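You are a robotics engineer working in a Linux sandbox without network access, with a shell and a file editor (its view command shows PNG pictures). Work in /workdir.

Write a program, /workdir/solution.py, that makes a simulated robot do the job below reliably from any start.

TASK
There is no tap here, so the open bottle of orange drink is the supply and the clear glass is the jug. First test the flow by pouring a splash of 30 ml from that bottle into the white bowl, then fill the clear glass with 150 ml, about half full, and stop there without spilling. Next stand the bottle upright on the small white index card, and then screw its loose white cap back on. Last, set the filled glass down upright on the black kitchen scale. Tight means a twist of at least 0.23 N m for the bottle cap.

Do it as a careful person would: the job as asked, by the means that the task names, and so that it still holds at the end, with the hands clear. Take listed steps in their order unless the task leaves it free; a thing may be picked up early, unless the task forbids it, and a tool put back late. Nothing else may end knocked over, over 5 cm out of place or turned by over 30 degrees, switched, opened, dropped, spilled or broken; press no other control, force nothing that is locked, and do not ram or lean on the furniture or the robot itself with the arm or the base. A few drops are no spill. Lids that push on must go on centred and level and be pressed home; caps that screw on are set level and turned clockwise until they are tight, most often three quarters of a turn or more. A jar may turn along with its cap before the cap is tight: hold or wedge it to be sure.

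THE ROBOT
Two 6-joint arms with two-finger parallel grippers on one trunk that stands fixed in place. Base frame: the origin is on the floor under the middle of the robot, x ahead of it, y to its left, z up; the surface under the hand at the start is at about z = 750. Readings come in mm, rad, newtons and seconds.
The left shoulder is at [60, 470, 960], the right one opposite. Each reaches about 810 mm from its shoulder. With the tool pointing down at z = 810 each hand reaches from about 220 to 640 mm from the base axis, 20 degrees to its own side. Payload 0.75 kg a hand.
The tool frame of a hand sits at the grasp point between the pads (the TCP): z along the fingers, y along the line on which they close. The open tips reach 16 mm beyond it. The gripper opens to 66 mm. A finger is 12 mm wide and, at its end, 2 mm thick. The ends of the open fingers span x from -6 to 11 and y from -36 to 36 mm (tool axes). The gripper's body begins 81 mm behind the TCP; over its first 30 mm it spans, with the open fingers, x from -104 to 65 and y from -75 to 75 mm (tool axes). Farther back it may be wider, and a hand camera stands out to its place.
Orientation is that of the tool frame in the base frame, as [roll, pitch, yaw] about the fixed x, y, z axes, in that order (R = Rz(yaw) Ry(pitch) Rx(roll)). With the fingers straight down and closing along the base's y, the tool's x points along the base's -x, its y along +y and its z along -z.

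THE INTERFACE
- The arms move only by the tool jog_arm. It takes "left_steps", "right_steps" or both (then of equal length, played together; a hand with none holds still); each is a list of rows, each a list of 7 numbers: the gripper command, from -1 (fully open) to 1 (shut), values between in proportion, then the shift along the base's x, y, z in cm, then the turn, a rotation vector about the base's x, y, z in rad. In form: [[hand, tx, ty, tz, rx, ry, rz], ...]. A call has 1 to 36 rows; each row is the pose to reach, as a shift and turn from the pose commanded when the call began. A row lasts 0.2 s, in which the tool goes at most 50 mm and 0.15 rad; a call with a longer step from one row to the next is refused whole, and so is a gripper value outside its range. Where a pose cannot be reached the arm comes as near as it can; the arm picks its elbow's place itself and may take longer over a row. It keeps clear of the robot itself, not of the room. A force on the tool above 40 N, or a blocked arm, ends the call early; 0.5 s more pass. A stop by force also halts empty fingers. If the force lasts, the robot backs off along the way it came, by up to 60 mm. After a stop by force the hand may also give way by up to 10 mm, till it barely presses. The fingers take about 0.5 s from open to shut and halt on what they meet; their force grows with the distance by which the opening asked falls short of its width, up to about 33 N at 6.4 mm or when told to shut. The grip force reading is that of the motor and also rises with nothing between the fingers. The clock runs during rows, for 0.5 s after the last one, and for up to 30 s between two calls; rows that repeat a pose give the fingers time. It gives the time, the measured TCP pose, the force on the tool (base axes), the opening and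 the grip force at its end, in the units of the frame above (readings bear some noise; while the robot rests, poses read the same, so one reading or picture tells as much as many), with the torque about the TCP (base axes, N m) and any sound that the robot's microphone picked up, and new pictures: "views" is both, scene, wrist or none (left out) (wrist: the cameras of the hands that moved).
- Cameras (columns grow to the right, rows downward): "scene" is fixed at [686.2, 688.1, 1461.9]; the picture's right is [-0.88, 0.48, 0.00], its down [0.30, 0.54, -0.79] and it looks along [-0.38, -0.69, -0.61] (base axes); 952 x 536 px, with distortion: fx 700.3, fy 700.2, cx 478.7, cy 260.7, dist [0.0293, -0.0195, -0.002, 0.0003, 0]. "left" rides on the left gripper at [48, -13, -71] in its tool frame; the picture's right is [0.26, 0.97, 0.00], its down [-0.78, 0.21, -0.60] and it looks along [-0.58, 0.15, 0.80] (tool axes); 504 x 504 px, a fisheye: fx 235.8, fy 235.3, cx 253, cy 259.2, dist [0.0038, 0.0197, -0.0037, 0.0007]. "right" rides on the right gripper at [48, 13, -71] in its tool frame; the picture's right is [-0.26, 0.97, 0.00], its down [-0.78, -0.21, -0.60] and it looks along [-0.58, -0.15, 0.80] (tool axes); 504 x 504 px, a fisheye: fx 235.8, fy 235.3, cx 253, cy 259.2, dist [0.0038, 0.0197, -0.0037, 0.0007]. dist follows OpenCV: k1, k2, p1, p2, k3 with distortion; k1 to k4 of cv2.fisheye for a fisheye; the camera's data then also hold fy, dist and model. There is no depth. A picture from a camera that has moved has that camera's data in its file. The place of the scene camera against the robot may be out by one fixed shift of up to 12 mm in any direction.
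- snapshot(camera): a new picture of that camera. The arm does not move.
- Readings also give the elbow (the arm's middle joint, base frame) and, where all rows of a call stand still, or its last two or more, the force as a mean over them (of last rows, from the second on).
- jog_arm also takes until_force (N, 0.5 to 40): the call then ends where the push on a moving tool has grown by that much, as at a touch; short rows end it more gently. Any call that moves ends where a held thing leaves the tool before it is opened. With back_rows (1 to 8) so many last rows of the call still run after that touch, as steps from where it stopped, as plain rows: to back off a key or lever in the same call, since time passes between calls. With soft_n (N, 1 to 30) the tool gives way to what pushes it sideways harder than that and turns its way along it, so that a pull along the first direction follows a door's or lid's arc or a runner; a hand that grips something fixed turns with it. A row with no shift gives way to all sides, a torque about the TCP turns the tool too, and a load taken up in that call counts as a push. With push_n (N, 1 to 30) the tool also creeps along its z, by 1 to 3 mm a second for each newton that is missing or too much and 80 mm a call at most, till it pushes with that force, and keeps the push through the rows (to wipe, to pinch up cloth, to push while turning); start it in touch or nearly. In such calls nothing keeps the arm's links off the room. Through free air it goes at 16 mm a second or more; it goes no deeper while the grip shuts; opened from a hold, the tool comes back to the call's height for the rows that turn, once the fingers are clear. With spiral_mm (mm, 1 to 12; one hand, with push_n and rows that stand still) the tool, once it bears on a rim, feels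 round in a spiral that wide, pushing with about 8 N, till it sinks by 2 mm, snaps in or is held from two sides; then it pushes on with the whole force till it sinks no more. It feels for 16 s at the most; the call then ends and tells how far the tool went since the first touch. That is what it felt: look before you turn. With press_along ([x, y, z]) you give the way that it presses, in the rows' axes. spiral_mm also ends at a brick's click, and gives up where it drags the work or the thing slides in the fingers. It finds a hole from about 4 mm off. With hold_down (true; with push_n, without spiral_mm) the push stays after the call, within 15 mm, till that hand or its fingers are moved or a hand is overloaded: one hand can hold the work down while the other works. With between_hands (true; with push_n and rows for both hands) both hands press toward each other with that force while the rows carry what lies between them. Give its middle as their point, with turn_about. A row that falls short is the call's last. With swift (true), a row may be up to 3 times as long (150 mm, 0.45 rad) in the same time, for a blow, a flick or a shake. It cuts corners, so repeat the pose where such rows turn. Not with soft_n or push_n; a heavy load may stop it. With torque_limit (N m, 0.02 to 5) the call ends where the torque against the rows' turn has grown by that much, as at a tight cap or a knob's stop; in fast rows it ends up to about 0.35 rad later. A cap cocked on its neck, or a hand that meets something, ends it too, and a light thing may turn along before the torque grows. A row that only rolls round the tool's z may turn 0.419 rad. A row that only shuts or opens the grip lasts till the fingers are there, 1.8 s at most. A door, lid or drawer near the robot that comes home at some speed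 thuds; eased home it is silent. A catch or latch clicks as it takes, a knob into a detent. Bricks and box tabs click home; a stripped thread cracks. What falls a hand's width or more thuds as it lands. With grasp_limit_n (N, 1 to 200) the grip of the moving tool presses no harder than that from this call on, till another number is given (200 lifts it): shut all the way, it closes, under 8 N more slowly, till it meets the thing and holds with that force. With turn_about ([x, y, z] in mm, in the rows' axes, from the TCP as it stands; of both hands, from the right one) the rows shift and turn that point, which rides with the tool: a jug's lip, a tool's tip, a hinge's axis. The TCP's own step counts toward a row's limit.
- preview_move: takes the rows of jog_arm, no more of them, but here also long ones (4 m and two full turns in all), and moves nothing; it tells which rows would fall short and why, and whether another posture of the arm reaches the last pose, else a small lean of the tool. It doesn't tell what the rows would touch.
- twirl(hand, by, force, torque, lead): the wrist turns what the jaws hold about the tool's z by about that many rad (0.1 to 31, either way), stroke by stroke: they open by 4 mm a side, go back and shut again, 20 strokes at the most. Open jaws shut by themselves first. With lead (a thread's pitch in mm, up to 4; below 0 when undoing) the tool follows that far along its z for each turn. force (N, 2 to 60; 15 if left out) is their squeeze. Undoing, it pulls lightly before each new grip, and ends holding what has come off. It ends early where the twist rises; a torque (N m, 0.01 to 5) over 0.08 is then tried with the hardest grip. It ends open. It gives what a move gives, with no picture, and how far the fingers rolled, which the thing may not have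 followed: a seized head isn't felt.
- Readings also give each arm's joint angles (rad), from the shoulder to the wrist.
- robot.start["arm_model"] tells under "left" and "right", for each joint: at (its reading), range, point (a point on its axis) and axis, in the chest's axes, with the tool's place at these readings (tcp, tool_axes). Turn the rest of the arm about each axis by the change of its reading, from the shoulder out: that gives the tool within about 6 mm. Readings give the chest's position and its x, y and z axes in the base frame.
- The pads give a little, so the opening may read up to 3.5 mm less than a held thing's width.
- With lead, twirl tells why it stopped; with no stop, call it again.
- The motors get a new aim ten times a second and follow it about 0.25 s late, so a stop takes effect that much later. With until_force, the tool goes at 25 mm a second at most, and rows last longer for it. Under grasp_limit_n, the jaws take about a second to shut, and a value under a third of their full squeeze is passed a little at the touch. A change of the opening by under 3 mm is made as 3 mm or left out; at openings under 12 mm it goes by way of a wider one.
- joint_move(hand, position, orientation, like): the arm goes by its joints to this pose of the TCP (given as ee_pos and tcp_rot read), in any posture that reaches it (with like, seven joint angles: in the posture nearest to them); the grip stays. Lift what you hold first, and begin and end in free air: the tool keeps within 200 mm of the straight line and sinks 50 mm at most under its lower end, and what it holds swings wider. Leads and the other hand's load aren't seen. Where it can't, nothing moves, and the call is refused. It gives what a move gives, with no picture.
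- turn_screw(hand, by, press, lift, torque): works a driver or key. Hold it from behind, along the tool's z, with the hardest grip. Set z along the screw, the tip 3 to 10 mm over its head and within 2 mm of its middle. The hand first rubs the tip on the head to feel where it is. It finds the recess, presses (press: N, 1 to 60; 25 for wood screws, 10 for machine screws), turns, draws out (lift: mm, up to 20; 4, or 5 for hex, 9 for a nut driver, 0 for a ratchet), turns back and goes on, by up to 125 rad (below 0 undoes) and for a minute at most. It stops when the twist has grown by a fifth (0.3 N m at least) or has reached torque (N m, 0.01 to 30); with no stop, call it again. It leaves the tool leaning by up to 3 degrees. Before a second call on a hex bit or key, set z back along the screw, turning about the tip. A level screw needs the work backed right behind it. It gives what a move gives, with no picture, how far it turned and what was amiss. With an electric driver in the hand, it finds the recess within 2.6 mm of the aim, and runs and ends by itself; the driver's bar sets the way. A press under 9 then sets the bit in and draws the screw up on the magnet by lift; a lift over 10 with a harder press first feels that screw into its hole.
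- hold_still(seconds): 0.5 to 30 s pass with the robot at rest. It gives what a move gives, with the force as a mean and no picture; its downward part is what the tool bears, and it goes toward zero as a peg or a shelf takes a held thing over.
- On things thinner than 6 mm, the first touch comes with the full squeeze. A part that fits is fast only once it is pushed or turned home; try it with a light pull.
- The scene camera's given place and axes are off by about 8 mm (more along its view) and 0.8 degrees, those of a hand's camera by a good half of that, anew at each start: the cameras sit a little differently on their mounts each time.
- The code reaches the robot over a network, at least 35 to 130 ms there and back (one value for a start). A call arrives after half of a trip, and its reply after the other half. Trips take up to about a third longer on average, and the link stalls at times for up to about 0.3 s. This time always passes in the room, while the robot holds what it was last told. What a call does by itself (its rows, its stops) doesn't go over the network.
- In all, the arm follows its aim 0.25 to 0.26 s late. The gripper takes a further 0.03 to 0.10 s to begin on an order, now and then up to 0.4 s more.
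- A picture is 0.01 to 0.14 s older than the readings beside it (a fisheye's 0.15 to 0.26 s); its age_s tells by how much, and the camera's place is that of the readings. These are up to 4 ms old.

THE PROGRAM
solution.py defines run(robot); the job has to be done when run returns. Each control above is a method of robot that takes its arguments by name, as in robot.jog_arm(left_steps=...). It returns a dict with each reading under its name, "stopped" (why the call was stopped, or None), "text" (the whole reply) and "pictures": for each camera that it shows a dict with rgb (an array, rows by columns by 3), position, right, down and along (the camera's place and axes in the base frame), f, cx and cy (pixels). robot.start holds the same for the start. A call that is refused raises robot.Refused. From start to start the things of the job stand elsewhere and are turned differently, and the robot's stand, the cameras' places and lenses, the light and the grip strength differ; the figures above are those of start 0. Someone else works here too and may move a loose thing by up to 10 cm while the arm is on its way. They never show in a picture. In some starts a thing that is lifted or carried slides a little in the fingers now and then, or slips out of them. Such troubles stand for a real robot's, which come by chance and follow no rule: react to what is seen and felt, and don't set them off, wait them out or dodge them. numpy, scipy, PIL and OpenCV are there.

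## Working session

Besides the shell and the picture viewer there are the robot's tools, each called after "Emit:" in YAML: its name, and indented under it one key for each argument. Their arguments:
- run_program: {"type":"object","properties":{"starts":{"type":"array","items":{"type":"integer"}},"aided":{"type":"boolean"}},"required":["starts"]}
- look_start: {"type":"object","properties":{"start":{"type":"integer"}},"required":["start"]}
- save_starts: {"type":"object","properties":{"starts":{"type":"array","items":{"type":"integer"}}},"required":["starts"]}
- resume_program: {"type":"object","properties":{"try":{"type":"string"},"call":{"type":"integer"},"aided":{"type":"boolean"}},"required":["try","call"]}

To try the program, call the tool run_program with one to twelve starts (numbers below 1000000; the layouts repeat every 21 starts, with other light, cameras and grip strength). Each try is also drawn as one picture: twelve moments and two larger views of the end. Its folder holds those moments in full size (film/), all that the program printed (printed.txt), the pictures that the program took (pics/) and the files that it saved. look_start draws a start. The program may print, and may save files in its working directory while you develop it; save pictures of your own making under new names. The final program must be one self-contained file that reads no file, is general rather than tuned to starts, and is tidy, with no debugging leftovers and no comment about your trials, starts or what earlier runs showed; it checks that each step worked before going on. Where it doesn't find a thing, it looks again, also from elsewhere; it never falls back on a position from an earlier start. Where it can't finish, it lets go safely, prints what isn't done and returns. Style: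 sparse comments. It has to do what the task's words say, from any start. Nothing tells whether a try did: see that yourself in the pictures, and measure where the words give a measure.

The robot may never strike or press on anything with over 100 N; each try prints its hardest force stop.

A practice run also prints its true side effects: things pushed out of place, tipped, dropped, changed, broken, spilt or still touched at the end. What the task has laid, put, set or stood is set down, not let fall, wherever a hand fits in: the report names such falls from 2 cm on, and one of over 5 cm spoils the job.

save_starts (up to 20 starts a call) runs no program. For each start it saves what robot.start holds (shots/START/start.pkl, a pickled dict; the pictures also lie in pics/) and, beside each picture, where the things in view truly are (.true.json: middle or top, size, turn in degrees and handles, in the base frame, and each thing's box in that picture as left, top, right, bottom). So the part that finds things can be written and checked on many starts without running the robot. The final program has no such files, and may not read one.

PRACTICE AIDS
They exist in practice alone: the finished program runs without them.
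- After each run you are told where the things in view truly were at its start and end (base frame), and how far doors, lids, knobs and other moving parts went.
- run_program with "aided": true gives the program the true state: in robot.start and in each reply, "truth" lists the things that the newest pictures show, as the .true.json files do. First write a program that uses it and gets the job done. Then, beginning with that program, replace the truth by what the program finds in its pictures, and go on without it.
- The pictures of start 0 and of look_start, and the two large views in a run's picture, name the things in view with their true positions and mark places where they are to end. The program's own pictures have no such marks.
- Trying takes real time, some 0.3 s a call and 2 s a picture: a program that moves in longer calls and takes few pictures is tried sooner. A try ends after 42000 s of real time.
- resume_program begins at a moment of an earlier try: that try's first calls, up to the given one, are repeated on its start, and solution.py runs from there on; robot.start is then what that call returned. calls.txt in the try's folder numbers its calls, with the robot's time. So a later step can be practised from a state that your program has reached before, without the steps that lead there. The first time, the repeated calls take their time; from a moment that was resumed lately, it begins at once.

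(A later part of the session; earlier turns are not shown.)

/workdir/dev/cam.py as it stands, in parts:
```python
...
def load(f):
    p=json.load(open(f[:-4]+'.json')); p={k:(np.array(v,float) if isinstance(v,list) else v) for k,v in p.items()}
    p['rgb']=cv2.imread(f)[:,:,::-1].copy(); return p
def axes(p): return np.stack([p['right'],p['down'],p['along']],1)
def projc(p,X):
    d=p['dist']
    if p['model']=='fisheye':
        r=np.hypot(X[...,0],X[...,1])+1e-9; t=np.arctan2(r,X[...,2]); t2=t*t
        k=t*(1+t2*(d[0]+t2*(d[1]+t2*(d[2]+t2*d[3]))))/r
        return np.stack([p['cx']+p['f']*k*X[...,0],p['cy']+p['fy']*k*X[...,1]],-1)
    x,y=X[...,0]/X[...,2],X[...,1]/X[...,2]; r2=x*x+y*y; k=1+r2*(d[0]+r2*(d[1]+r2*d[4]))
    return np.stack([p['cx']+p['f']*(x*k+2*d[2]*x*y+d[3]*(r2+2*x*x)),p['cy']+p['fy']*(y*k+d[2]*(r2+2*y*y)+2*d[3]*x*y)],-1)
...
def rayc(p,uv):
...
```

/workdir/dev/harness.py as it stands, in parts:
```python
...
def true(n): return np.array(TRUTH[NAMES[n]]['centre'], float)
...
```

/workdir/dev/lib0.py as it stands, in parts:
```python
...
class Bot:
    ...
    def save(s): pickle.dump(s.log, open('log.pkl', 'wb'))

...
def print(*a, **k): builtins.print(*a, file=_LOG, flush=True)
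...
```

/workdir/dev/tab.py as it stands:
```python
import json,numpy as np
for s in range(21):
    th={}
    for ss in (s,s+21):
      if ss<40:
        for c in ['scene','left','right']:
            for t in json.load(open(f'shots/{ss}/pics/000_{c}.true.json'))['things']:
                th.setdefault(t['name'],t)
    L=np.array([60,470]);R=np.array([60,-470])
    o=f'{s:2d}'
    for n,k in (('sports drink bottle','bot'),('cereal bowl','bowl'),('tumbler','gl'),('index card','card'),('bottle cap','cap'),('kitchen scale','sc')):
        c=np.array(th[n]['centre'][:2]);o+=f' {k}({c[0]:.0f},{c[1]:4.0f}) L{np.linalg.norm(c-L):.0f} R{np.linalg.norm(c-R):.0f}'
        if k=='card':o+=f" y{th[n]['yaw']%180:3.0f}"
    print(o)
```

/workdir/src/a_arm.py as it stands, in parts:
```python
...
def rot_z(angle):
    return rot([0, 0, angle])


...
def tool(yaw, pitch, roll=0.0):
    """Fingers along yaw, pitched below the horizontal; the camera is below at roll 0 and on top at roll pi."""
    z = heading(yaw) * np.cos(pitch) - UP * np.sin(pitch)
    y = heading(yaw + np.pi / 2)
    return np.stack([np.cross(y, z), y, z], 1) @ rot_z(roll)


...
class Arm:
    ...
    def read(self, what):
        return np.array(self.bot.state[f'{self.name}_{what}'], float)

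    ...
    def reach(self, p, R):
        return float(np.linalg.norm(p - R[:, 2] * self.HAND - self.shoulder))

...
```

```bash
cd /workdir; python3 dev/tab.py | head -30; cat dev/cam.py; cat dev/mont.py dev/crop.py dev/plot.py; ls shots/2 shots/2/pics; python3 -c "
import json;d=json.load(open('shots/2/pics/000_scene.true.json'));print(json.dumps(d)[:3000])"
```

```text
 0 bot(488,  10) L628 R643 bowl(384, 306) L363 R841 gl(500, 110) L569 R728 card(471,-206) L791 R488 y 90 cap(380, -90) L645 R497 sc(314,  36) L503 R566
 1 bot(504, -92) L716 R583 bowl(391, 302) L371 R840 gl(512,  10) L645 R659 card(480,-200) L791 R499 y 90 cap(380,-140) L689 R460 sc(332,  57) L495 R593
 2 bot(493, -27) L659 R619 bowl(347, 347) L312 R866 gl(488, 177) L519 R776 card(496,-176) L779 R526 y105 cap(380, -90) L645 R497 sc(340,  73) L486 R611
 3 bot(539,  12) L663 R680 bowl(369, 358) L329 R884 gl(536, 209) L543 R829 card(527,-141) L769 R571 y 92 cap(430, -40) L630 R567 sc(365, 120) L464 R664
 4 bot(561, -68) L735 R642 bowl(474, 212) L488 R798 gl(552,  79) L628 R737 card(545,-216) L840 R547 y 94 cap(430,-140) L713 R496 sc(365,  20) L544 R577
 5 bot(505, -25) L666 R629 bowl(436, 287) L418 R845 gl(481,  66) L583 R682 card(501,-176) L782 R530 y 92 cap(380, -90) L645 R497 sc(289,  66) L464 R583
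 6 bot(482, -35) L658 R606 bowl(385, 287) L373 R824 gl(487,  79) L579 R696 card(476,-203) L791 R494 y164 cap(380, -90) L645 R497 sc(315,  70) L474 R597
 7 bot(543,  34) L651 R698 bowl(447, 344) L407 R901 gl(543, 183) L562 R812 card(532,-135) L767 R579 y  3 cap(430, -40) L630 R567 sc(345, 102) L465 R639
 8 bot(499, -95) L716 R577 bowl(391, 320) L363 R857 gl(497,  17) L629 R654 card(480,-200) L791 R499 y 90 cap(380,-140) L689 R460 sc(333,  32) L516 R571
 9 bot(560, -40) L714 R659 bowl(528, 340) L486 R935 gl(532,  61) L625 R710 card(547,-183) L815 R565 y100 cap(430, -90) L671 R530 sc(350,  84) L483 R625
10 bot(545, -39) L703 R649 bowl(463, 281) L445 R852 gl(523, 130) L574 R758 card(530,-150) L778 R569 y 90 cap(430, -90) L671 R530 sc(340,  67) L491 R606
11 bot(554,  -6) L686 R678 bowl(488, 333) L449 R910 gl(540,  90) L612 R738 card(553,-183) L818 R570 y 84 cap(430, -90) L671 R530 sc(386,  69) L517 R630
12 bot(481, -28) L652 R610 bowl(338, 252) L353 R774 gl(490,  94) L571 R709 card(476,-255) L836 R468 y136 cap(380,-140) L689 R460 sc(337,  27) L522 R569
13 bot(494,   0) L640 R640 bowl(412, 361) L368 R902 gl(490, 126) L551 R735 card(477,-167) L761 R515 y 88 cap(380, -90) L645 R497 sc(315,  70) L474 R597
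14 bot(484, -39) L662 R605 bowl(347, 278) L345 R801 gl(504, 136) L556 R751 card(476,-197) L786 R498 y118 cap(380, -90) L645 R497 sc(315,  70) L474 R597
15 bot(510,  10) L644 R658 bowl(416, 350) L376 R894 gl(506, 189) L527 R796 card(480,-100) L708 R560 y 90 cap(380, -40) L602 R536 sc(315, 120) L433 R643
16 bot(510, -40) L680 R622 bowl(343, 316) L322 R835 gl(499,  81) L587 R705 card(480,-150) L749 R528 y 90 cap(380, -90) L645 R497 sc(315,  70) L474 R597
17 bot(537,  33) L647 R693 bowl(410, 394) L358 R932 gl(548, 156) L580 R794 card(525,-142) L769 R569 y 35 cap(430, -40) L630 R567 sc(356, 126) L454 R665
18 bot(508,   5) L646 R653 bowl(388, 385) L339 R916 gl(503, 121) L564 R739 card(480,-150) L749 R528 y 90 cap(380, -90) L645 R497 sc(335,  65) L490 R602
19 bot(491,   7) L633 R643 bowl(420, 397) L367 R939 gl(499, 132) L554 R745 card(480,-149) L748 R529 y 93 cap(380, -40) L602 R536 sc(331, 129) L436 R657
20 bot(496, -29) L663 R620 bowl(384, 258) L387 R797 gl(515,  80) L599 R714 card(473,-246) L827 R470 y152 cap(380,-140) L689 R460 sc(315,  20) L517 R552
import numpy as np,cv2,json,pickle
def load(f):
    p=json.load(open(f[:-4]+'.json')); p={k:(np.array(v,float) if isinstance(v,list) else v) for k,v in p.items()}
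    p['rgb']=cv2.imread(f)[:,:,::-1].copy(); return p
def axes(p): return np.stack([p['right'],p['down'],p['along']],1)
def projc(p,X):
    d=p['dist']
    if p['model']=='fisheye':
        r=np.hypot(X[...,0],X[...,1])+1e-9; t=np.arctan2(r,X[...,2]); t2=t*t
        k=t*(1+t2*(d[0]+t2*(d[1]+t2*(d[2]+t2*d[3]))))/r
        return np.stack([p['cx']+p['f']*k*X[...,0],p['cy']+p['fy']*k*X[...,1]],-1)
    x,y=X[...,0]/X[...,2],X[...,1]/X[...,2]; r2=x*x+y*y; k=1+r2*(d[0]+r2*(d[1]+r2*d[4]))
    return np.stack([p['cx']+p['f']*(x*k+2*d[2]*x*y+d[3]*(r2+2*x*x)),p['cy']+p['fy']*(y*k+d[2]*(r2+2*y*y)+2*d[3]*x*y)],-1)
def proj(p,P): return projc(p,(np.asarray(P,float)-p['position'])@axes(p))
def rayc(p,uv):
    uv=np.asarray(uv,float); x=(uv[...,0]-p['cx'])/p['f']; y=(uv[...,1]-p['cy'])/p['fy']; d=p['dist']
    if p['model']=='fisheye':
        r=np.hypot(x,y)+1e-9; t=r.copy()
        for _ in range(10):
            t2=t*t; t=r/(1+t2*(d[0]+t2*(d[1]+t2*(d[2]+t2*d[3]))))
        return np.stack([np.sin(t)*x/r,np.sin(t)*y/r,np.cos(t)],-1)
    a,b=x.copy(),y.copy()
    for _ in range(8):
        r2=a*a+b*b; k=1+r2*(d[0]+r2*(d[1]+r2*d[4])); a,b=(x-2*d[2]*a*b-d[3]*(r2+2*a*a))/k,(y-d[2]*(r2+2*b*b)-2*d[3]*a*b)/k
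    v=np.stack([a,b,np.ones_like(a)],-1); return v/np.linalg.norm(v,axis=-1,keepdims=True)
def ray(p,uv): return rayc(p,uv)@axes(p).T
def plane(p,O,U,V,w,h):
    u,v=np.meshgrid(np.arange(w),np.arange(h)); P=np.array(O)+u[...,None]*np.array(U)+v[...,None]*np.array(V)
    m=proj(p,P).astype(np.float32); return cv2.remap(p['rgb'],m[...,0],m[...,1],cv2.INTER_CUBIC)
def side(p,C,half=60,z0=740,z1=970,s=4):
    d=np.array([C[0],C[1],0])-p['position']*[1,1,0]; D=np.linalg.norm(d); d/=D; r=np.array([d[1],-d[0],0])
    im=plane(p,np.array([C[0],C[1],z1])-r*half,r/s,[0,0,-1/s],int(2*half*s),int((z1-z0)*s))[:,:,::-1].copy()
    for z in range(z0,z1,10):
        y=int((z1-z)*s); cv2.line(im,(0,y),(15,y),(0,255,255)); cv2.putText(im,str(z),(16,y+4),0,.4,(0,255,255))
    for x in range(-half,half,10): cv2.line(im,(int((x+half)*s),0),(int((x+half)*s),15),(0,255,255))
    return im,D
import sys,cv2,numpy as np,glob,os
# usage: mont.py out scale cols files...
out,sc,cols=sys.argv[1],float(sys.argv[2]),int(sys.argv[3])
ims=[]
for f in sys.argv[4:]:
    im=cv2.imread(f); h=int(504*sc); im=cv2.resize(im,(int(im.shape[1]*h/im.shape[0]),h),interpolation=cv2.INTER_CUBIC if sc>1 else cv2.INTER_AREA)
    cv2.putText(im,os.path.basename(f)[:-4],(5,20),0,.6,(0,255,255),2); ims.append(im)
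rows=[np.hstack(ims[i:i+cols]) for i in range(0,len(ims),cols)]
W=max(r.shape[1] for r in rows)
cv2.imwrite(out,np.vstack([np.pad(r,((0,0),(0,W-r.shape[1]),(0,0))) for r in rows]))
import json,pickle,numpy as np,cv2,sys
def crop(name,starts,out,sz=400,cols=5):
    ims=[]
    for s in starts:
        d=pickle.load(open(f'shots/{s}/start.pkl','rb'))
        im=d['pictures']['scene']['rgb'][:,:,::-1]
        for t in json.load(open(f'shots/{s}/pics/000_scene.true.json'))['things']:
            if t['name']==name:
                l,tp,r,b=t['box'];cx,cy=(l+r)/2,(tp+b)/2;h=max(r-l,b-tp)/2+8
                M=np.array([[sz/2/h,0,-(cx-h)*sz/2/h],[0,sz/2/h,-(cy-h)*sz/2/h]])
                c=cv2.warpAffine(im,M,(sz,sz),flags=cv2.INTER_CUBIC)
                cv2.putText(c,str(s),(10,30),0,1,(0,255,255),2)
                ims.append(c)
    while len(ims)%cols: ims.append(np.zeros_like(ims[0]))
    cv2.imwrite(out,np.vstack([np.hstack(ims[i:i+cols]) for i in range(0,len(ims),cols)]))
crop('sports drink bottle',[0,2,3,7,8,15,16,22,10,25],'view/b.jpg',480,5)
crop('tumbler',[0,2,3,7,8,15,16,22,10,25],'view/t.jpg',380,5)
import numpy as np,cv2
COL=[(200,0,0),(0,0,220),(0,150,0),(0,140,255),(180,0,180),(150,150,0),(0,0,0),(120,120,120),(255,120,120),(90,200,200)]
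def panel(series,title='',w=320,h=260,line=True):
    im=np.full((h,w,3),255,np.uint8); X=np.concatenate([np.asarray(s[0],float) for s in series]); Y=np.concatenate([np.asarray(s[1],float) for s in series])
    x0,x1,y0,y1=np.nanmin(X),np.nanmax(X)+1e-9,np.nanmin(Y),np.nanmax(Y)+1e-9
    f=lambda x,y:(int(45+(x-x0)/(x1-x0)*(w-55)),int(h-22-(y-y0)/(y1-y0)*(h-42)))
    for k in range(5):
        y=y0+(y1-y0)*k/4; x=x0+(x1-x0)*k/4
        cv2.line(im,f(x0,y),f(x1,y),(225,225,225)); cv2.line(im,f(x,y0),f(x,y1),(225,225,225))
        cv2.putText(im,f'{y:.4g}'[:6],(1,f(x0,y)[1]+4),0,.35,(0,0,0)); cv2.putText(im,f'{x:.4g}'[:6],(f(x,y0)[0]-15,h-6),0,.35,(0,0,0))
    for i,(x,y) in enumerate(series):
        P=[f(a,b) for a,b in zip(x,y) if np.isfinite(a+b)]
        for j,p in enumerate(P):
            cv2.circle(im,p,2,COL[i%10],-1)
            if j and line: cv2.line(im,P[j-1],p,COL[i%10],1,cv2.LINE_AA)
    cv2.putText(im,title,(45,13),0,.45,(0,0,0)); return im
def grid(ps,cols,out):
    while len(ps)%cols: ps.append(np.full_like(ps[0],255))
    cv2.imwrite(out,np.vstack([np.hstack(ps[i:i+cols]) for i in range(0,len(ps),cols)]))
shots/2:
pics
start.pkl

shots/2/pics:
000_left.json
000_left.png
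000_left.true.json
000_right.json
000_right.png
000_right.true.json
000_scene.json
000_scene.png
000_scene.true.json
{"time_s": 0.0, "things": [{"name": "sports drink bottle", "centre": [493.0, -27.0, 852.0], "size": [71.0, 71.0, 204.0], "yaw": 30.0, "tilt": 0, "foot_top_z": [750.0, 954.0], "box": [282, 261, 350, 404]}, {"name": "cereal bowl", "centre": [347.0, 347.0, 784.0], "size": [150.0, 148.0, 68.0], "yaw": -168.0, "tilt": 0, "foot_top_z": [750.0, 818.0], "box": [540, 419, 676, 538]}, {"name": "tumbler", "centre": [488.0, 177.0, 796.0], "size": [80.0, 78.0, 92.0], "yaw": -16.0, "tilt": 0, "foot_top_z": [750.0, 842.0], "box": [379, 403, 449, 504]}, {"name": "index card", "centre": [496.0, -176.0, 751.0], "size": [127.0, 76.0, 2.0], "yaw": -75.0, "tilt": 0, "foot_top_z": [750.0, 752.0], "box": [220, 303, 291, 365]}, {"name": "kitchen scale", "centre": [340.0, 73.0, 759.0], "size": [170.0, 220.0, 18.0], "yaw": 0.0, "tilt": 0, "foot_top_z": [750.0, 768.0], "box": [366, 308, 549, 444]}, {"name": "bottle cap", "centre": [380.0, -90.0, 757.0], "size": [41.0, 41.0, 15.0], "yaw": -90.0, "tilt": 0, "foot_top_z": [750.0, 765.0], "box": [353, 313, 381, 338]}, {"name": "kitchen scale tare button", "centre": [395.0, -13.0, 769.0], "handles": [[395.0, -13.0, 771.0]], "moves": "slides", "axis": [0.0, 0.0, -1.0], "now": -0.0, "shut_open": [0.0, 2.0], "box": [381, 346, 394, 356]}]}
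```

View /workdir/start0/pics/000_scene.png

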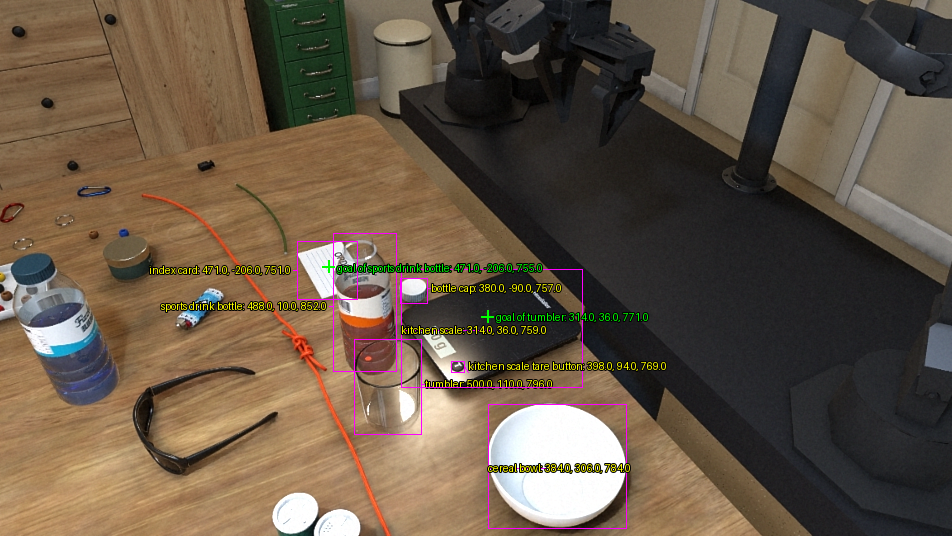

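```bash
cd /workdir; cat dev/e8.py; ls runs/010_start2 runs/010_start2/pics | head -80
```

```text
def go(b):
    robot = b.r; h = 'right'
    B = np.array(near(b, BOT)['centre']); C = np.array(near(b, CARD)['centre']); K = np.array(near(b, CAP)['centre'])
    for a in SH: b.jm(a, *b.pose(a), 1)
    b.jpath('left', [0.2, 0.1, 0, 1.3, 0, 1.7, 0])
    N = np.array([B[0], B[1], 953.]); R, pit = reach(h, N); print('pitch', pit)
    if pit < 1.2: N[2] = 948
    b.jpath(h, ik(h, N - R[:, 2] * 90 + [0, 0, 20], R, 1)); b.line(h, N - R[:, 2] * 45, R); b.snap(h)
    b.line(h, N, R, v=10); b.show(h); b.snap(h)
    b.setgrip(h, 1.); b.show(h); b.snap(h); tr(b, BOT)
    b.line(h, N + [0, 0, 25], R, v=10); b.snap(h); tr(b, BOT)
    off = np.array(near(b, BOT)['centre']) - b.pose(h)[0]
    R2 = Rz(azim(h, C) - azim(h, N)) @ R; S = np.array([C[0] - off[0], C[1] - off[1], N[2]])
    b.line(h, S + [0, 0, 25], R2); b.snap(h); tr(b, BOT)
    for dz in (8, 2, -4, -10):
        b.line(h, S + [0, 0, dz], R2, v=5, it=0); b.show(h, 'down')
        if b.err[0][2] > 4: break
    b.line(h, b.pose(h)[0] + [0, 0, 1.], R2, it=0); b.show(h, 'up')
    b.setgrip(h, -1.); b.snap(h); b.show(h, 'open'); tr(b, BOT)
    b.line(h, S - R2[:, 2] * 30 + [0, 0, 40], R2); b.snap(h); tr(b, BOT, CARD)
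    B = np.array(near(b, BOT)['centre']); N = np.array([B[0], B[1], 965.]); pit = np.pi / 2
    while np.linalg.norm(N - (Rz(.9) @ tool(azim(h, N), pit))[:, 2] * 199.7 - SH[h]) > 580: pit -= .02
    Rn = tool(azim(h, N), pit); print('cap pitch', pit)
    R = tool(azim(h, K), pit); K1 = np.array([K[0], K[1], 768.]); R0 = tool(azim(h, K), np.pi / 2)
    b.line(h, K1 + [0, 0, 250], R); b.line(h, K1 + [0, 0, 45], R0, it=0); b.line(h, K1 + [0, 0, 45], Rz(1.57) @ R0); b.snap(h)
    b.line(h, K1, v=6); b.setgrip(h, 1.); b.show(h, 'centre cap'); b.snap(h); tr(b, CAP)
    b.setgrip(h, -1.); p = b.pose(h)[0]; b.line(h, p + [0, 0, 1], R, it=2); b.snap(h)
    b.setgrip(h, 1.); b.show(h, 'grip cap'); b.snap(h); tr(b, CAP)
    b.line(h, K1 + [0, 0, 240], R); b.show(h, 'up'); b.snap(h); tr(b, CAP)
    Rn = Rz(.9) @ Rn
    b.line(h, N + [0, 0, 35], Rn); b.snap(h); tr(b, CAP, BOT)
    for k in range(2):
        c = np.array(near(b, CAP)['centre']); P = b.pose(h)[0] + np.array([B[0], B[1], 972]) - c
        b.line(h, P, Rn); b.snap(h); b.show(h, 'over'); tr(b, CAP, BOT)
    for dz in (-8, -12, -16, -20, -24, -28):
        b.line(h, P + [0, 0, dz], Rn, v=4, it=0); b.show(h, 'set'); tr(b, CAP, BOT)
        if b.err[0][2] > 3: break
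    b.snap(h); P = b.pose(h)[0]
    import copy
    for k in range(7):
        keep = copy.deepcopy(b.off[h]); press = 0.01 if k < 2 else 0.05
        y0 = near(b, BOT)['yaw']
        for a0 in np.arange(0, 1.79, .3):
            for sg in (1, -1): b.off[h][sg][1] = keep[1][1] - press
            qs = [ik(h, P, Rz(-a0 - .1 * i) @ Rn, 1) for i in (1, 2, 3)]
            qs[0][1] += .002
            b.qpath(h, qs); pm, Rm = b.pose(h); b.err = (pm - P).round(1), np.degrees(torv(Rm @ (Rz(-a0 - .3) @ Rn).T)).round(1); b.show(h, 'turn'); tr(b, CAP, BOT, CARD)
            if abs((near(b, BOT)['yaw'] - y0 + 180) % 360 - 180) > 20: break
        b.snap(h); b.off[h] = keep
        b.line(h, b.pose(h)[0] + [0, 0, 1.5], it=0); b.off[h] = copy.deepcopy(keep); b.setgrip(h, -.8); b.show(h, 'open'); b.snap(h); tr(b, CAP, BOT)
        if abs((near(b, BOT)['yaw'] - y0 + 180) % 360 - 180) > 20 and k > 2: break
        b.line(h, P, Rn, w=.12); b.setgrip(h, 1.); b.show(h, 'regrip'); tr(b, CAP, BOT)
    b.setgrip(h, -1.)
    b.line(h, b.pose(h)[0] + [0, 0, 50], it=0); b.snap(h); tr(b, CAP, BOT, CARD)
runs/010_start2:
calls.txt
film
film.png
fl.pkl
log.pkl
pics
printed.txt
solution.py

runs/010_start2/pics:
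051_left.json
051_left.png
052_right.json
052_right.png
054_left.json
054_left.png
055_right.json
055_right.png
057_left.json
057_left.png
058_right.json
058_right.png
060_left.json
060_left.png
061_right.json
061_right.png
064_left.json
064_left.png
065_right.json
065_right.png
067_left.json
067_left.png
068_right.json
068_right.png
070_left.json
070_left.png
071_right.json
071_right.png
073_left.json
073_left.png
074_right.json
074_right.png
077_left.json
077_left.png
078_right.json
078_right.png
080_left.json
080_left.png
081_right.json
081_right.png
082_scene.json
082_scene.png
084_left.json
084_left.png
085_right.json
085_right.png
```

```bash
cd /workdir; cat dev/e6.py | head -90; ls runs/011_start2/pics runs/012_start2/pics runs/013_start2/pics | head -120
```

```text
def flat(a): return np.array([np.cos(a), np.sin(a), 0])
def run(robot):
    try: go(Bot(robot))
    finally: BOT[0].save()
BOT = []
def go(b):
    BOT.append(b); robot = b.r
    B = np.array(b.truth['sports drink bottle']['centre']); C = np.array(b.truth['index card']['centre']); K = np.array(b.truth['bottle cap']['centre'])
    az = azim('left', B) - 0.3; d = flat(az); pit = 0.05
    N = np.array([B[0], B[1], 947.]) - d * 6; R = tool(az, pit, np.pi)
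    b.jpath('right', [0.2, 0.1, 0, 1.3, 0, 1.7, 0])
    b.jpath('left', ik('left', N - d * 100 + [0, 0, 100], R, 1))
    b.line('left', N - R[:, 2] * 60, R); b.snap('left')
    b.line('left', N, R, v=10); b.show('left'); b.snap('left')
    b.setgrip('left', 1.); b.show('left'); b.snap('left', 'g'); b.tr()
    b.line('left', N + [0, 0, 60], R, v=10); b.show('left'); b.snap('left'); b.tr()
    if abs(B[0] - 493) < 1:
        for dl in (0, 8, 16, 24):
            Ra = rv(-d * np.radians(70)) @ R; Ra = Ra @ rv([np.radians(-dl), 0, 0])
            b.line('left', N + [0, 0, 60], Ra, w=0.05, it=0); robot.hold_still(seconds=2); b.show('left', f'delta {dl} zdir {Ra[:, 2].round(2)}'); b.snap('left'); b.tr()
            p, Rm = b.pose('left'); print('   in tool', (Rm.T @ (np.array(b.truth['sports drink bottle']['centre']) - p)).round(1))
        b.line('left', N + [0, 0, 60], R, w=0.05); b.snap('left'); b.tr()
    az = azim('left', C); D = np.linalg.norm((C - SH['left'])[:2]); S = SH['left'] + flat(az) * min(D, 806); print('card dist', D)
    az -= 0.12; d = flat(az); R = tool(az, pit, np.pi); S[2] = 949
    b.line('left', S - d * 6 + [0, 0, 25], R); b.show('left', 'over card'); b.snap('left'); b.tr(); print(b.last['left_joint angles'])
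    for dz in (10, 4, -2, -6):
        b.line('left', S - d * 6 + [0, 0, dz], R, v=5, it=0); b.show('left', 'down'); b.snap('left'); b.tr()
    b.setgrip('left', -1.); b.snap('left'); b.tr()
    b.line('left', S - d * 6 + [0, 0, -30], R, v=10); b.show('left', 'lower'); b.snap('left'); b.tr()
    b.setgrip('left', 1.); b.show('left', 'hold'); b.snap('left'); b.tr()
    az = azim('right', K); R = tool(az, np.pi / 2)
    b.jpath('right', ik('right', K + [0, 0, 150], R, 1)); b.snap('right')
    b.line('right', K + [0, 0, 50], R); b.snap('right')
    b.line('right', K + [0, 0, 13], R, v=8); b.show('right', 'at cap'); b.snap('right')
    b.setgrip('right', 1.); b.show('right', 'grip cap'); b.snap('right')
    b.line('right', K + [0, 0, 230], R); b.show('right', 'up'); b.snap('right'); b.tr('bottle cap')
    B = np.array(b.truth['sports drink bottle']['centre']); az = azim('right', B); R = tool(az, np.pi / 2); P = np.array([B[0], B[1], 985.])
    b.line('right', P, R); b.show('right', 'over'); b.snap('left'); b.snap('right'); b.tr('bottle cap'); b.tr()
runs/011_start2/pics:
000_left.json
000_left.png
000_right.json
000_right.png
000_scene.json
000_scene.png
009_left.json
009_left.png
012_left.json
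012_left.png
015_left.json
015_left.png
021_left.json
021_left.png
025_left.json
025_left.png
029_left.json
029_left.png
032_left.json
032_left.png
036_left.json
036_left.png
042_left.json
042_left.png
048_left.json
048_left.png
050_left.json
050_left.png
053_left.json
053_left.png
055_left.json
055_left.png
057_left.json
057_left.png
059_left.json
059_left.png
065_left.json
065_left.png
067_left.json
067_left.png
070_right.json
070_right.png
072_right.json
072_right.png
075_right.json
075_right.png
077_right.json
077_right.png
083_right.json
083_right.png
089_left.json
089_left.png
090_right.json
090_right.png

runs/012_start2/pics:
000_left.json
000_left.png
000_right.json
000_right.png
000_scene.json
000_scene.png
010_right.json
010_right.png
016_right.json
016_right.png
019_right.json
019_right.png
024_right.json
024_right.png
028_right.json
028_right.png
035_right.json
035_right.png
041_right.json
041_right.png
052_right.json
052_right.png
054_right.json
054_right.png
057_right.json
057_right.png
060_right.json
060_right.png
066_right.json
066_right.png
068_right.json
068_right.png
071_right.json
071_right.png
073_right.json
073_right.png
075_right.json
075_right.png
077_right.json
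077_right.png
080_right.json
080_right.png
082_right.json
082_right.png
085_right.json
085_right.png
087_right.json
087_right.png
090_right.json
090_right.png

runs/013_start2/pics:
000_left.json
000_left.png
000_right.json
000_right.png
000_scene.json
000_scene.png
010_right.json
010_right.png
016_right.json
016_right.png
018_right.json
```

```bash
cd /workdir; P=runs/011_start2/pics; python3 dev/mont.py view/m.jpg 0.8 4 $P/009_left.png $P/012_left.png $P/015_left.png $P/021_left.png $P/025_left.png $P/036_left.png $P/048_left.png $P/057_left.png $P/067_left.png $P/070_right.png $P/083_right.png $P/089_left.png; P=runs/010_start2/pics;  python3 dev/mont.py view/m2.jpg 0.8 4 $P/051_left.png $P/064_left.png $P/073_left.png $P/080_left.png $P/052_right.png $P/065_right.png $P/074_right.png $P/081_right.png
```

```text
(no output)
```

View /workdir/view/m.jpg

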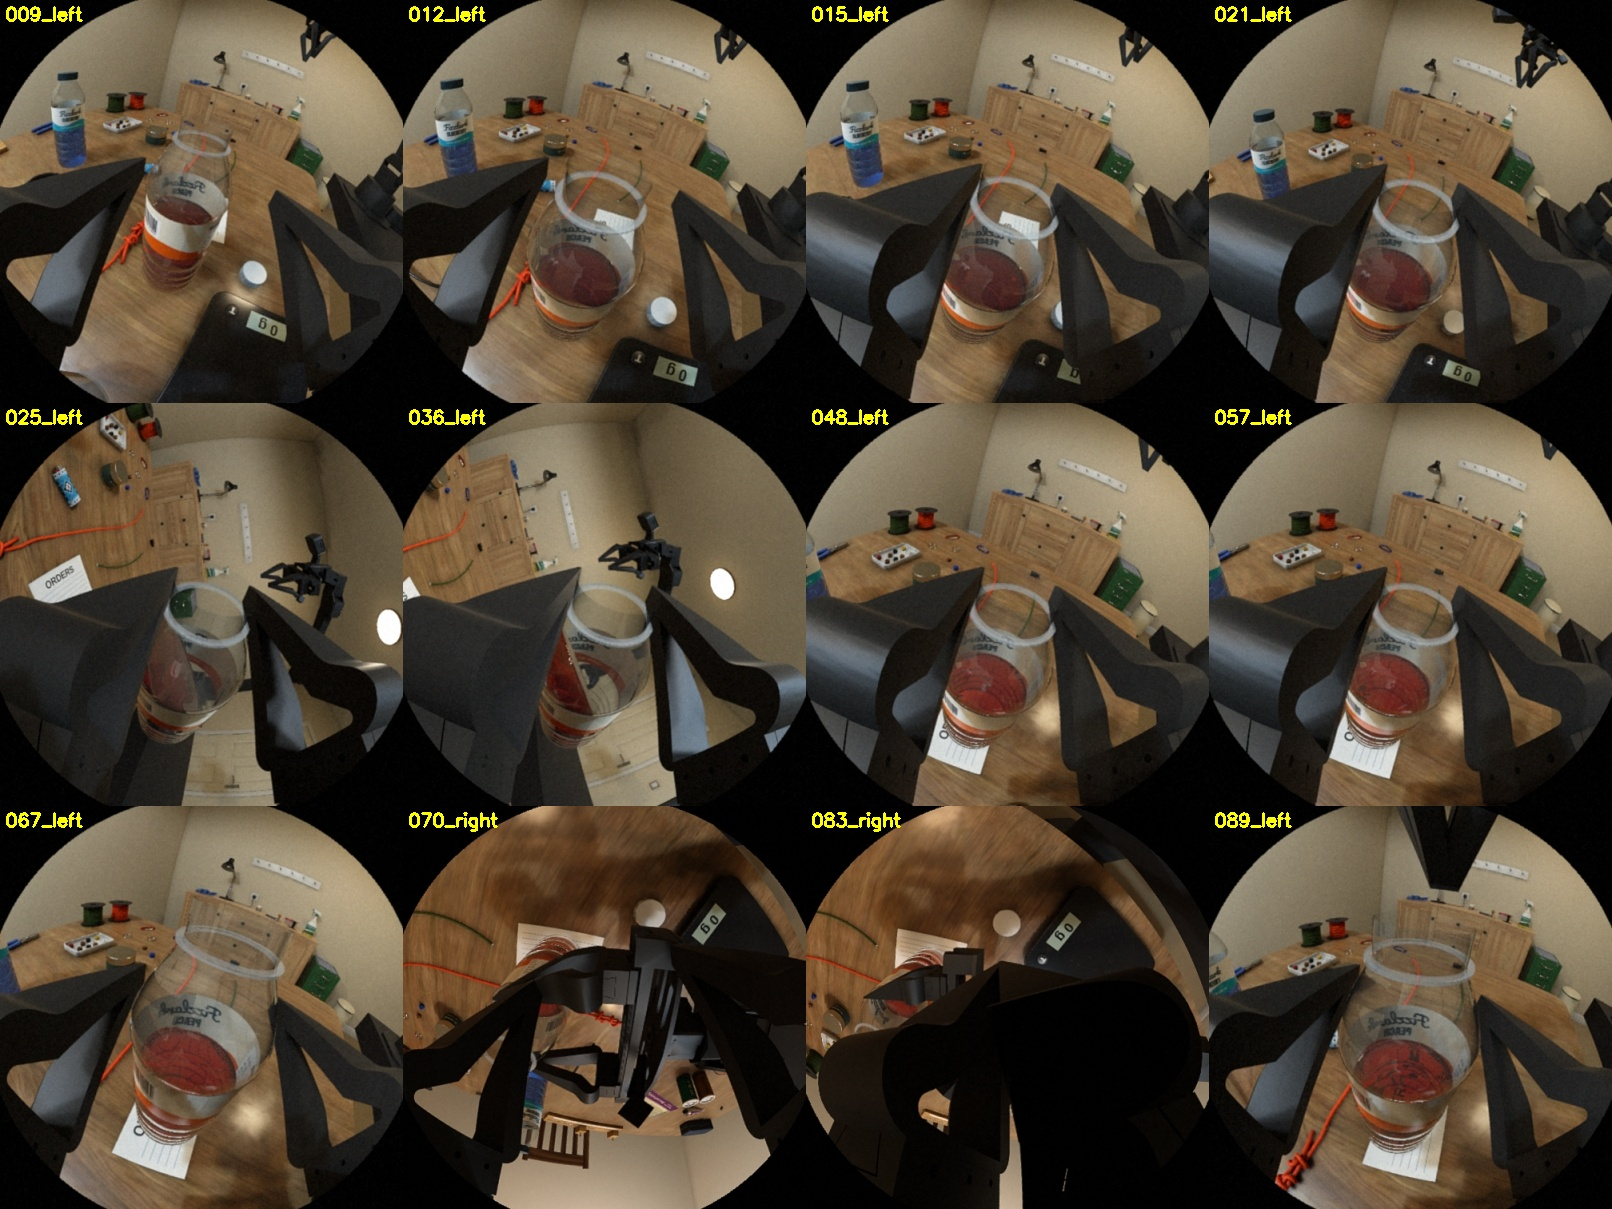

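View /workdir/view/m2.jpg

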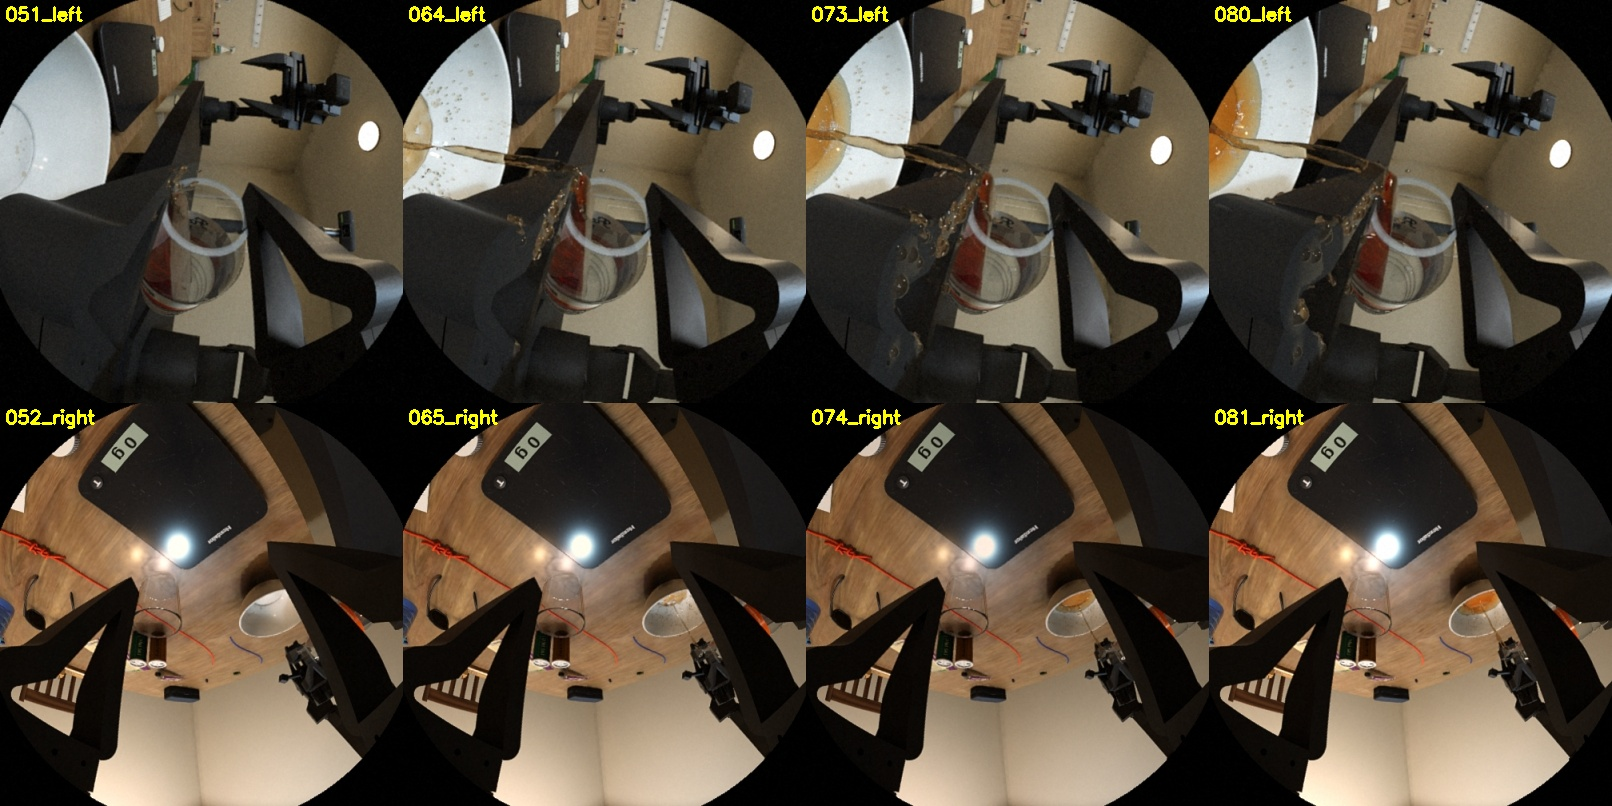

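```bash
cd /workdir; cat > dev/off.py <<'E'
import sys,pickle,json,glob,numpy as np,cv2
sys.path.insert(0,'/workdir/dev')
exec('\n\n'.join(open(f).read() for f in sorted(glob.glob('/workdir/src/*.py'))))
NAMES = dict(bottle='sports drink bottle', cap='bottle cap', card='index card', bowl='cereal bowl', glass='tumbler', scale='kitchen scale')
class Fake:
    Refused=KeyError
    def __init__(s,n): s.start=pickle.load(open(f'/workdir/shots/{n}/start.pkl','rb'))
def layout(n):
    out={}
    for m in (n,(n+21)%42):
      for f in glob.glob(f'/workdir/shots/{m}/pics/*.true.json'):
        for t in json.load(open(f))['things']:
            for k,v in NAMES.items():
                if t['name']==v and t['centre'][0]<720: out.setdefault(k,np.array(t['centre']+[np.radians(t['yaw'])]))
    return out
def calls(run):
    out=[]
    with open(f'/workdir/runs/{run}/calls.pkl','rb') as f:
        for _ in range(100000):
            try: out.append(pickle.load(f))
            except Exception: break
    return out
def decoded(p): return {**p,'rgb':cv2.imdecode(p['rgb'],1)}
E
cat > dev/t9.py <<'E'
exec(open('/workdir/dev/off.py').read())
import cam
ims=[]
for h in ('left','right'):
    acc=[]
    for n in range(40):
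        p=Fake(n).start['pictures'][h]
        # resample to nominal intrinsics
        q=dict(p); q.update(f=236,fy=236,cx=252,cy=252,dist=[0,0,0,0])
        u,v=np.meshgrid(np.arange(504.),np.arange(504.)); m=cam.projc(p,cam.rayc(q,np.stack([u,v],-1))).astype(np.float32)
        acc.append(cv2.remap(p['rgb'],m[...,0],m[...,1],cv2.INTER_LINEAR))
        if n<4: print(h,p['f'],p['cx'],p['cy'],p['rgb'].shape,np.round(p['dist'],3))
    acc=np.array(acc); ims.append(np.median(acc,0).astype(np.uint8)[:,:,::-1]); np.save(f'dev/med_{h}.npy',ims[-1])
cv2.imwrite('view/m.jpg',cv2.resize(np.hstack(ims),None,fx=1.5,fy=1.5))
print(sorted(set(round(Fake(n).start['pictures']['left']['f']) for n in range(40))))
b=Bot(Fake(0))
for a in (b.left,b.right):
    for n in range(3):
        b=Bot(Fake(n)); a=getattr(b,a.name); p=b.state['pictures'][a.name]
        print(a.name,(a.R.T@(np.array(p['position'])-a.p)).round(2),(a.R.T@p['along']).round(3),(a.R.T@p['right']).round(3), (a.p-a.read('ee_pos')).round(2))
E
python3 dev/t9.py
```

```text
left 235.8 253.0 259.2 (504, 504, 3) [ 0.004  0.02  -0.004  0.001]
left 235.8 253.0 259.2 (504, 504, 3) [ 0.004  0.02  -0.004  0.001]
left 235.8 253.0 259.2 (504, 504, 3) [ 0.004  0.02  -0.004  0.001]
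left 235.8 253.0 259.2 (504, 504, 3) [ 0.004  0.02  -0.004  0.001]
right 235.8 253.0 259.2 (504, 504, 3) [ 0.004  0.02  -0.004  0.001]
right 235.8 253.0 259.2 (504, 504, 3) [ 0.004  0.02  -0.004  0.001]
right 235.8 253.0 259.2 (504, 504, 3) [ 0.004  0.02  -0.004  0.001]
right 235.8 253.0 259.2 (504, 504, 3) [ 0.004  0.02  -0.004  0.001]
[236]
left [ 49.76 -11.91 -70.  ] [-0.576  0.153  0.803] [ 0.255  0.967 -0.001] [ 0.29 -0.36  0.54]
left [ 48.96 -12.84 -70.72] [-0.578  0.155  0.801] [ 0.258  0.966 -0.001] [-0.06 -0.8  -0.28]
left [ 46.93 -11.46 -70.4 ] [-0.577  0.153  0.802] [ 0.256  0.967 -0.   ] [-0.04 -0.43  0.02]
right [ 47.67  12.16 -70.79] [-0.577 -0.155  0.802] [-0.258  0.966  0.001] [0.04 0.37 0.16]
right [ 50.41  13.3  -69.54] [-0.577 -0.152  0.802] [-0.255  0.967 -0.   ] [0.65 0.16 0.21]
right [ 48.35  11.95 -70.61] [-0.577 -0.155  0.802] [-0.257  0.966  0.001] [-0.32  0.74  0.44]
```

View /workdir/view/m.jpg

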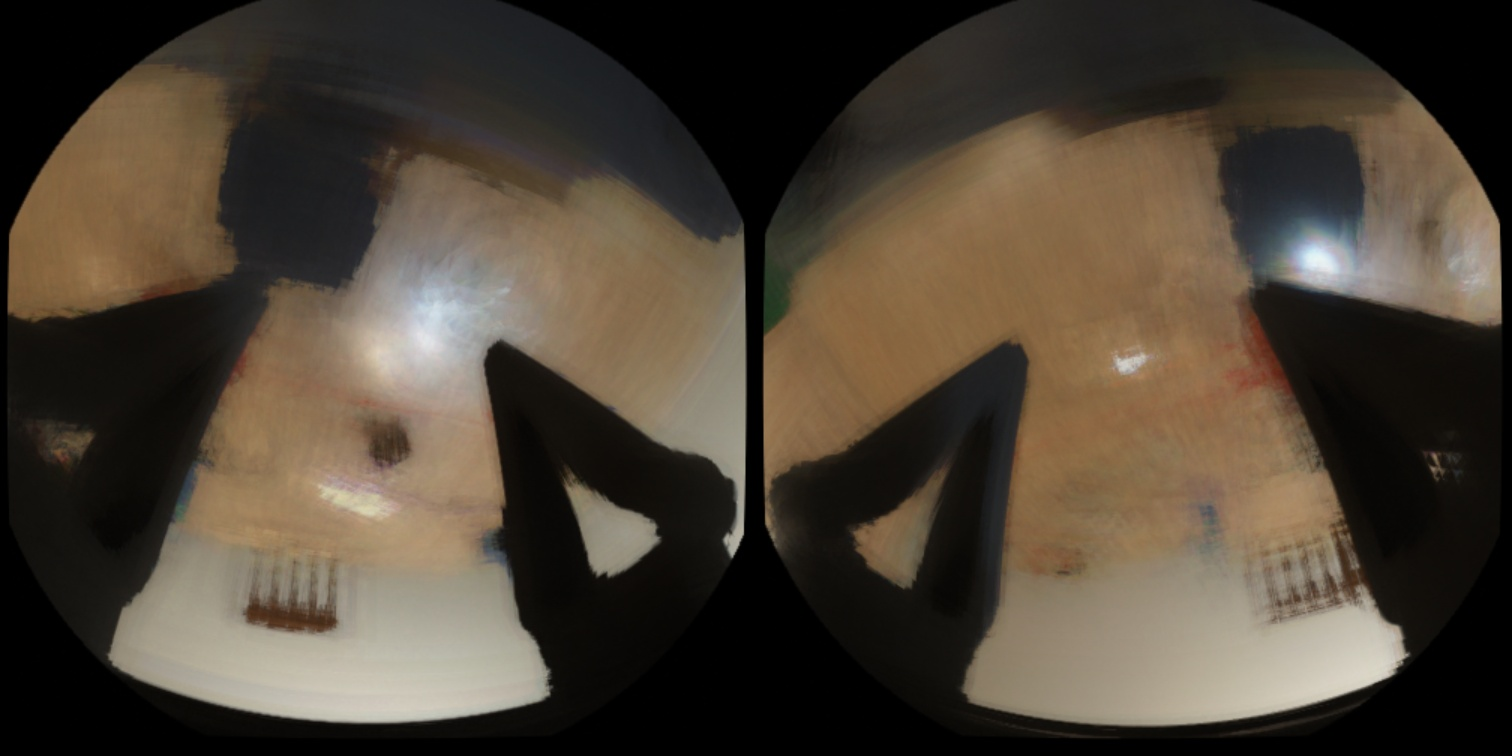

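```bash
cd /workdir; cat > dev/t10.py <<'E'
exec(open('/workdir/dev/off.py').read())
import cam,itertools
L=[layout(n) for n in range(21)]
b=Bot(Fake(0))
def circ(c,r,z): a=np.linspace(0,2*np.pi,16,endpoint=False); return np.stack([c[0]+r*np.cos(a),c[1]+r*np.sin(a),0*a+z],1)
def rect(c,w,h,z): 
    u=np.array([[-1,-1],[0,-1],[1,-1],[1,0],[1,1],[0,1],[-1,1],[-1,0]]*2)*[w/2,h/2]; return np.c_[u,np.zeros(16)]@rot_z(c[3]).T+[c[0],c[1],z]
M=dict(bottle=lambda c:np.r_[circ(c,22,937)[::2],circ(c,35,830)[::2]],bowl=lambda c:circ(c,75,818),glass=lambda c:circ(c,40,842),cap=lambda c:circ(c,20,765),card=lambda c:rect(c,127,76,752),scale=lambda c:rect(c,170,220,768))
P={k:np.array([M[k](l[k]) for l in L if k in l]) for k in M}
poly={'left':[[(0,205),(180,180),(90,400),(60,504),(0,504)],[(325,222),(504,320),(504,504),(360,504),(330,400)]]}
poly['right']=[[(503-x,y) for x,y in p] for p in poly['left']]
for h,want in (('left',['bowl','glass']),('left',['bottle','glass']),('left',['bowl','glass','bottle']),('left',['scale']),('right',['cap','card']),('right',['cap','card','bottle']),('right',['bottle'])):
    a=getattr(b,h); p0=b.state['pictures'][h]; off=a.R.T@(np.array(p0['position'])-a.p); A=a.R.T@cam.axes(p0)
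    m=np.zeros((504,504),np.uint8); cv2.circle(m,(252,252),245,1,-1)
    for q in poly[h]: cv2.fillPoly(m,[np.array(q)],0)
    D=cv2.distanceTransform(m,cv2.DIST_L2,3); res=[]
    for x,y,z,pit,yaw in itertools.product(range(360,581,30),range(-240,300,40),(1010,1050,1090),(1.2,1.35,1.57,1.75),np.arange(-1.6,1.61,.4)):
        p=np.array([x,y,z],float); R=tool(yaw,pit)
        if a.reach(p,R)>540: continue
        s=[]
        for k in want:
            uv=cam.projc(p0,(P[k]-p-R@off)@(R@A)); uv=np.clip(uv,0,503).astype(int); d=np.sort(D[uv[...,1],uv[...,0]],1)[:,1]; s.append(np.sort(d)[1])
        res.append((round(min(s)),x,y,z,pit,round(yaw,1),round(a.reach(p,R)),np.round(s)))
    res.sort(key=lambda r:-r[0]); print(h,want); [print('  ',r) for r in res[:4]]
E
time python3 dev/t10.py
```

```text
left ['bowl', 'glass']
   (13, 390, 240, 1090, 1.57, np.float64(-0.8), 520, array([13., 14.], dtype=float32))
   (13, 420, 280, 1090, 1.57, np.float64(-1.2), 524, array([13., 24.], dtype=float32))
   (11, 390, 160, 1090, 1.2, np.float64(0.4), 533, array([11., 16.], dtype=float32))
   (11, 390, 280, 1090, 1.57, np.float64(-1.2), 504, array([18., 11.], dtype=float32))
left ['bottle', 'glass']
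   (33, 420, 160, 1090, 1.2, np.float64(-1.2), 520, array([33., 35.], dtype=float32))
   (31, 420, 200, 1090, 1.2, np.float64(-1.2), 502, array([31., 34.], dtype=float32))
   (27, 420, 240, 1090, 1.2, np.float64(-1.2), 488, array([27., 34.], dtype=float32))
   (27, 450, 280, 1010, 1.75, np.float64(-1.2), 522, array([29., 27.], dtype=float32))
left ['bowl', 'glass', 'bottle']
   (13, 420, 280, 1090, 1.57, np.float64(-1.2), 524, array([13., 24., 37.], dtype=float32))
   (11, 390, 280, 1090, 1.57, np.float64(-1.2), 504, array([18., 11., 52.], dtype=float32))
   (9, 420, 240, 1050, 1.75, np.float64(-1.2), 539, array([14.,  9., 48.], dtype=float32))
   (7, 390, 280, 1050, 1.57, np.float64(-1.2), 478, array([ 8.,  7., 54.], dtype=float32))
left ['scale']
   (12, 420, 200, 1090, 1.75, np.float64(1.6), 539, array([12.], dtype=float32))
   (10, 390, 200, 1090, 1.75, np.float64(1.6), 519, array([10.], dtype=float32))
   (9, 390, 160, 1090, 1.75, np.float64(1.6), 539, array([9.], dtype=float32))
   (8, 360, 160, 1090, 1.75, np.float64(1.6), 521, array([8.], dtype=float32))
right ['cap', 'card']
   (45, 360, -120, 1090, 1.2, np.float64(0.4), 508, array([53., 45.], dtype=float32))
   (45, 390, -200, 1090, 1.2, np.float64(0.8), 475, array([45., 45.], dtype=float32))
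   (44, 360, -160, 1090, 1.2, np.float64(0.4), 483, array([58., 44.], dtype=float32))
   (43, 390, -200, 1090, 1.2, np.float64(0.4), 477, array([43., 43.], dtype=float32))
right ['cap', 'card', 'bottle']
   (30, 360, -160, 1090, 1.2, np.float64(0.8), 478, array([57., 39., 30.], dtype=float32))
   (29, 360, -160, 1050, 1.2, np.float64(0.8), 453, array([46., 32., 29.], dtype=float32))
   (29, 420, -240, 1090, 1.2, np.float64(1.2), 488, array([29., 42., 30.], dtype=float32))
   (27, 390, -240, 1090, 1.2, np.float64(1.2), 468, array([27., 43., 35.], dtype=float32))
right ['bottle']
   (52, 420, -240, 1010, 1.75, np.float64(1.2), 519, array([52.], dtype=float32))
   (51, 390, -240, 1050, 1.75, np.float64(1.2), 519, array([51.], dtype=float32))
   (51, 420, -240, 1050, 1.75, np.float64(1.2), 539, array([51.], dtype=float32))
   (50, 390, -240, 1010, 1.75, np.float64(1.2), 498, array([50.], dtype=float32))
real	0m5.052s
user	0m5.200s
sys	0m0.044s
```

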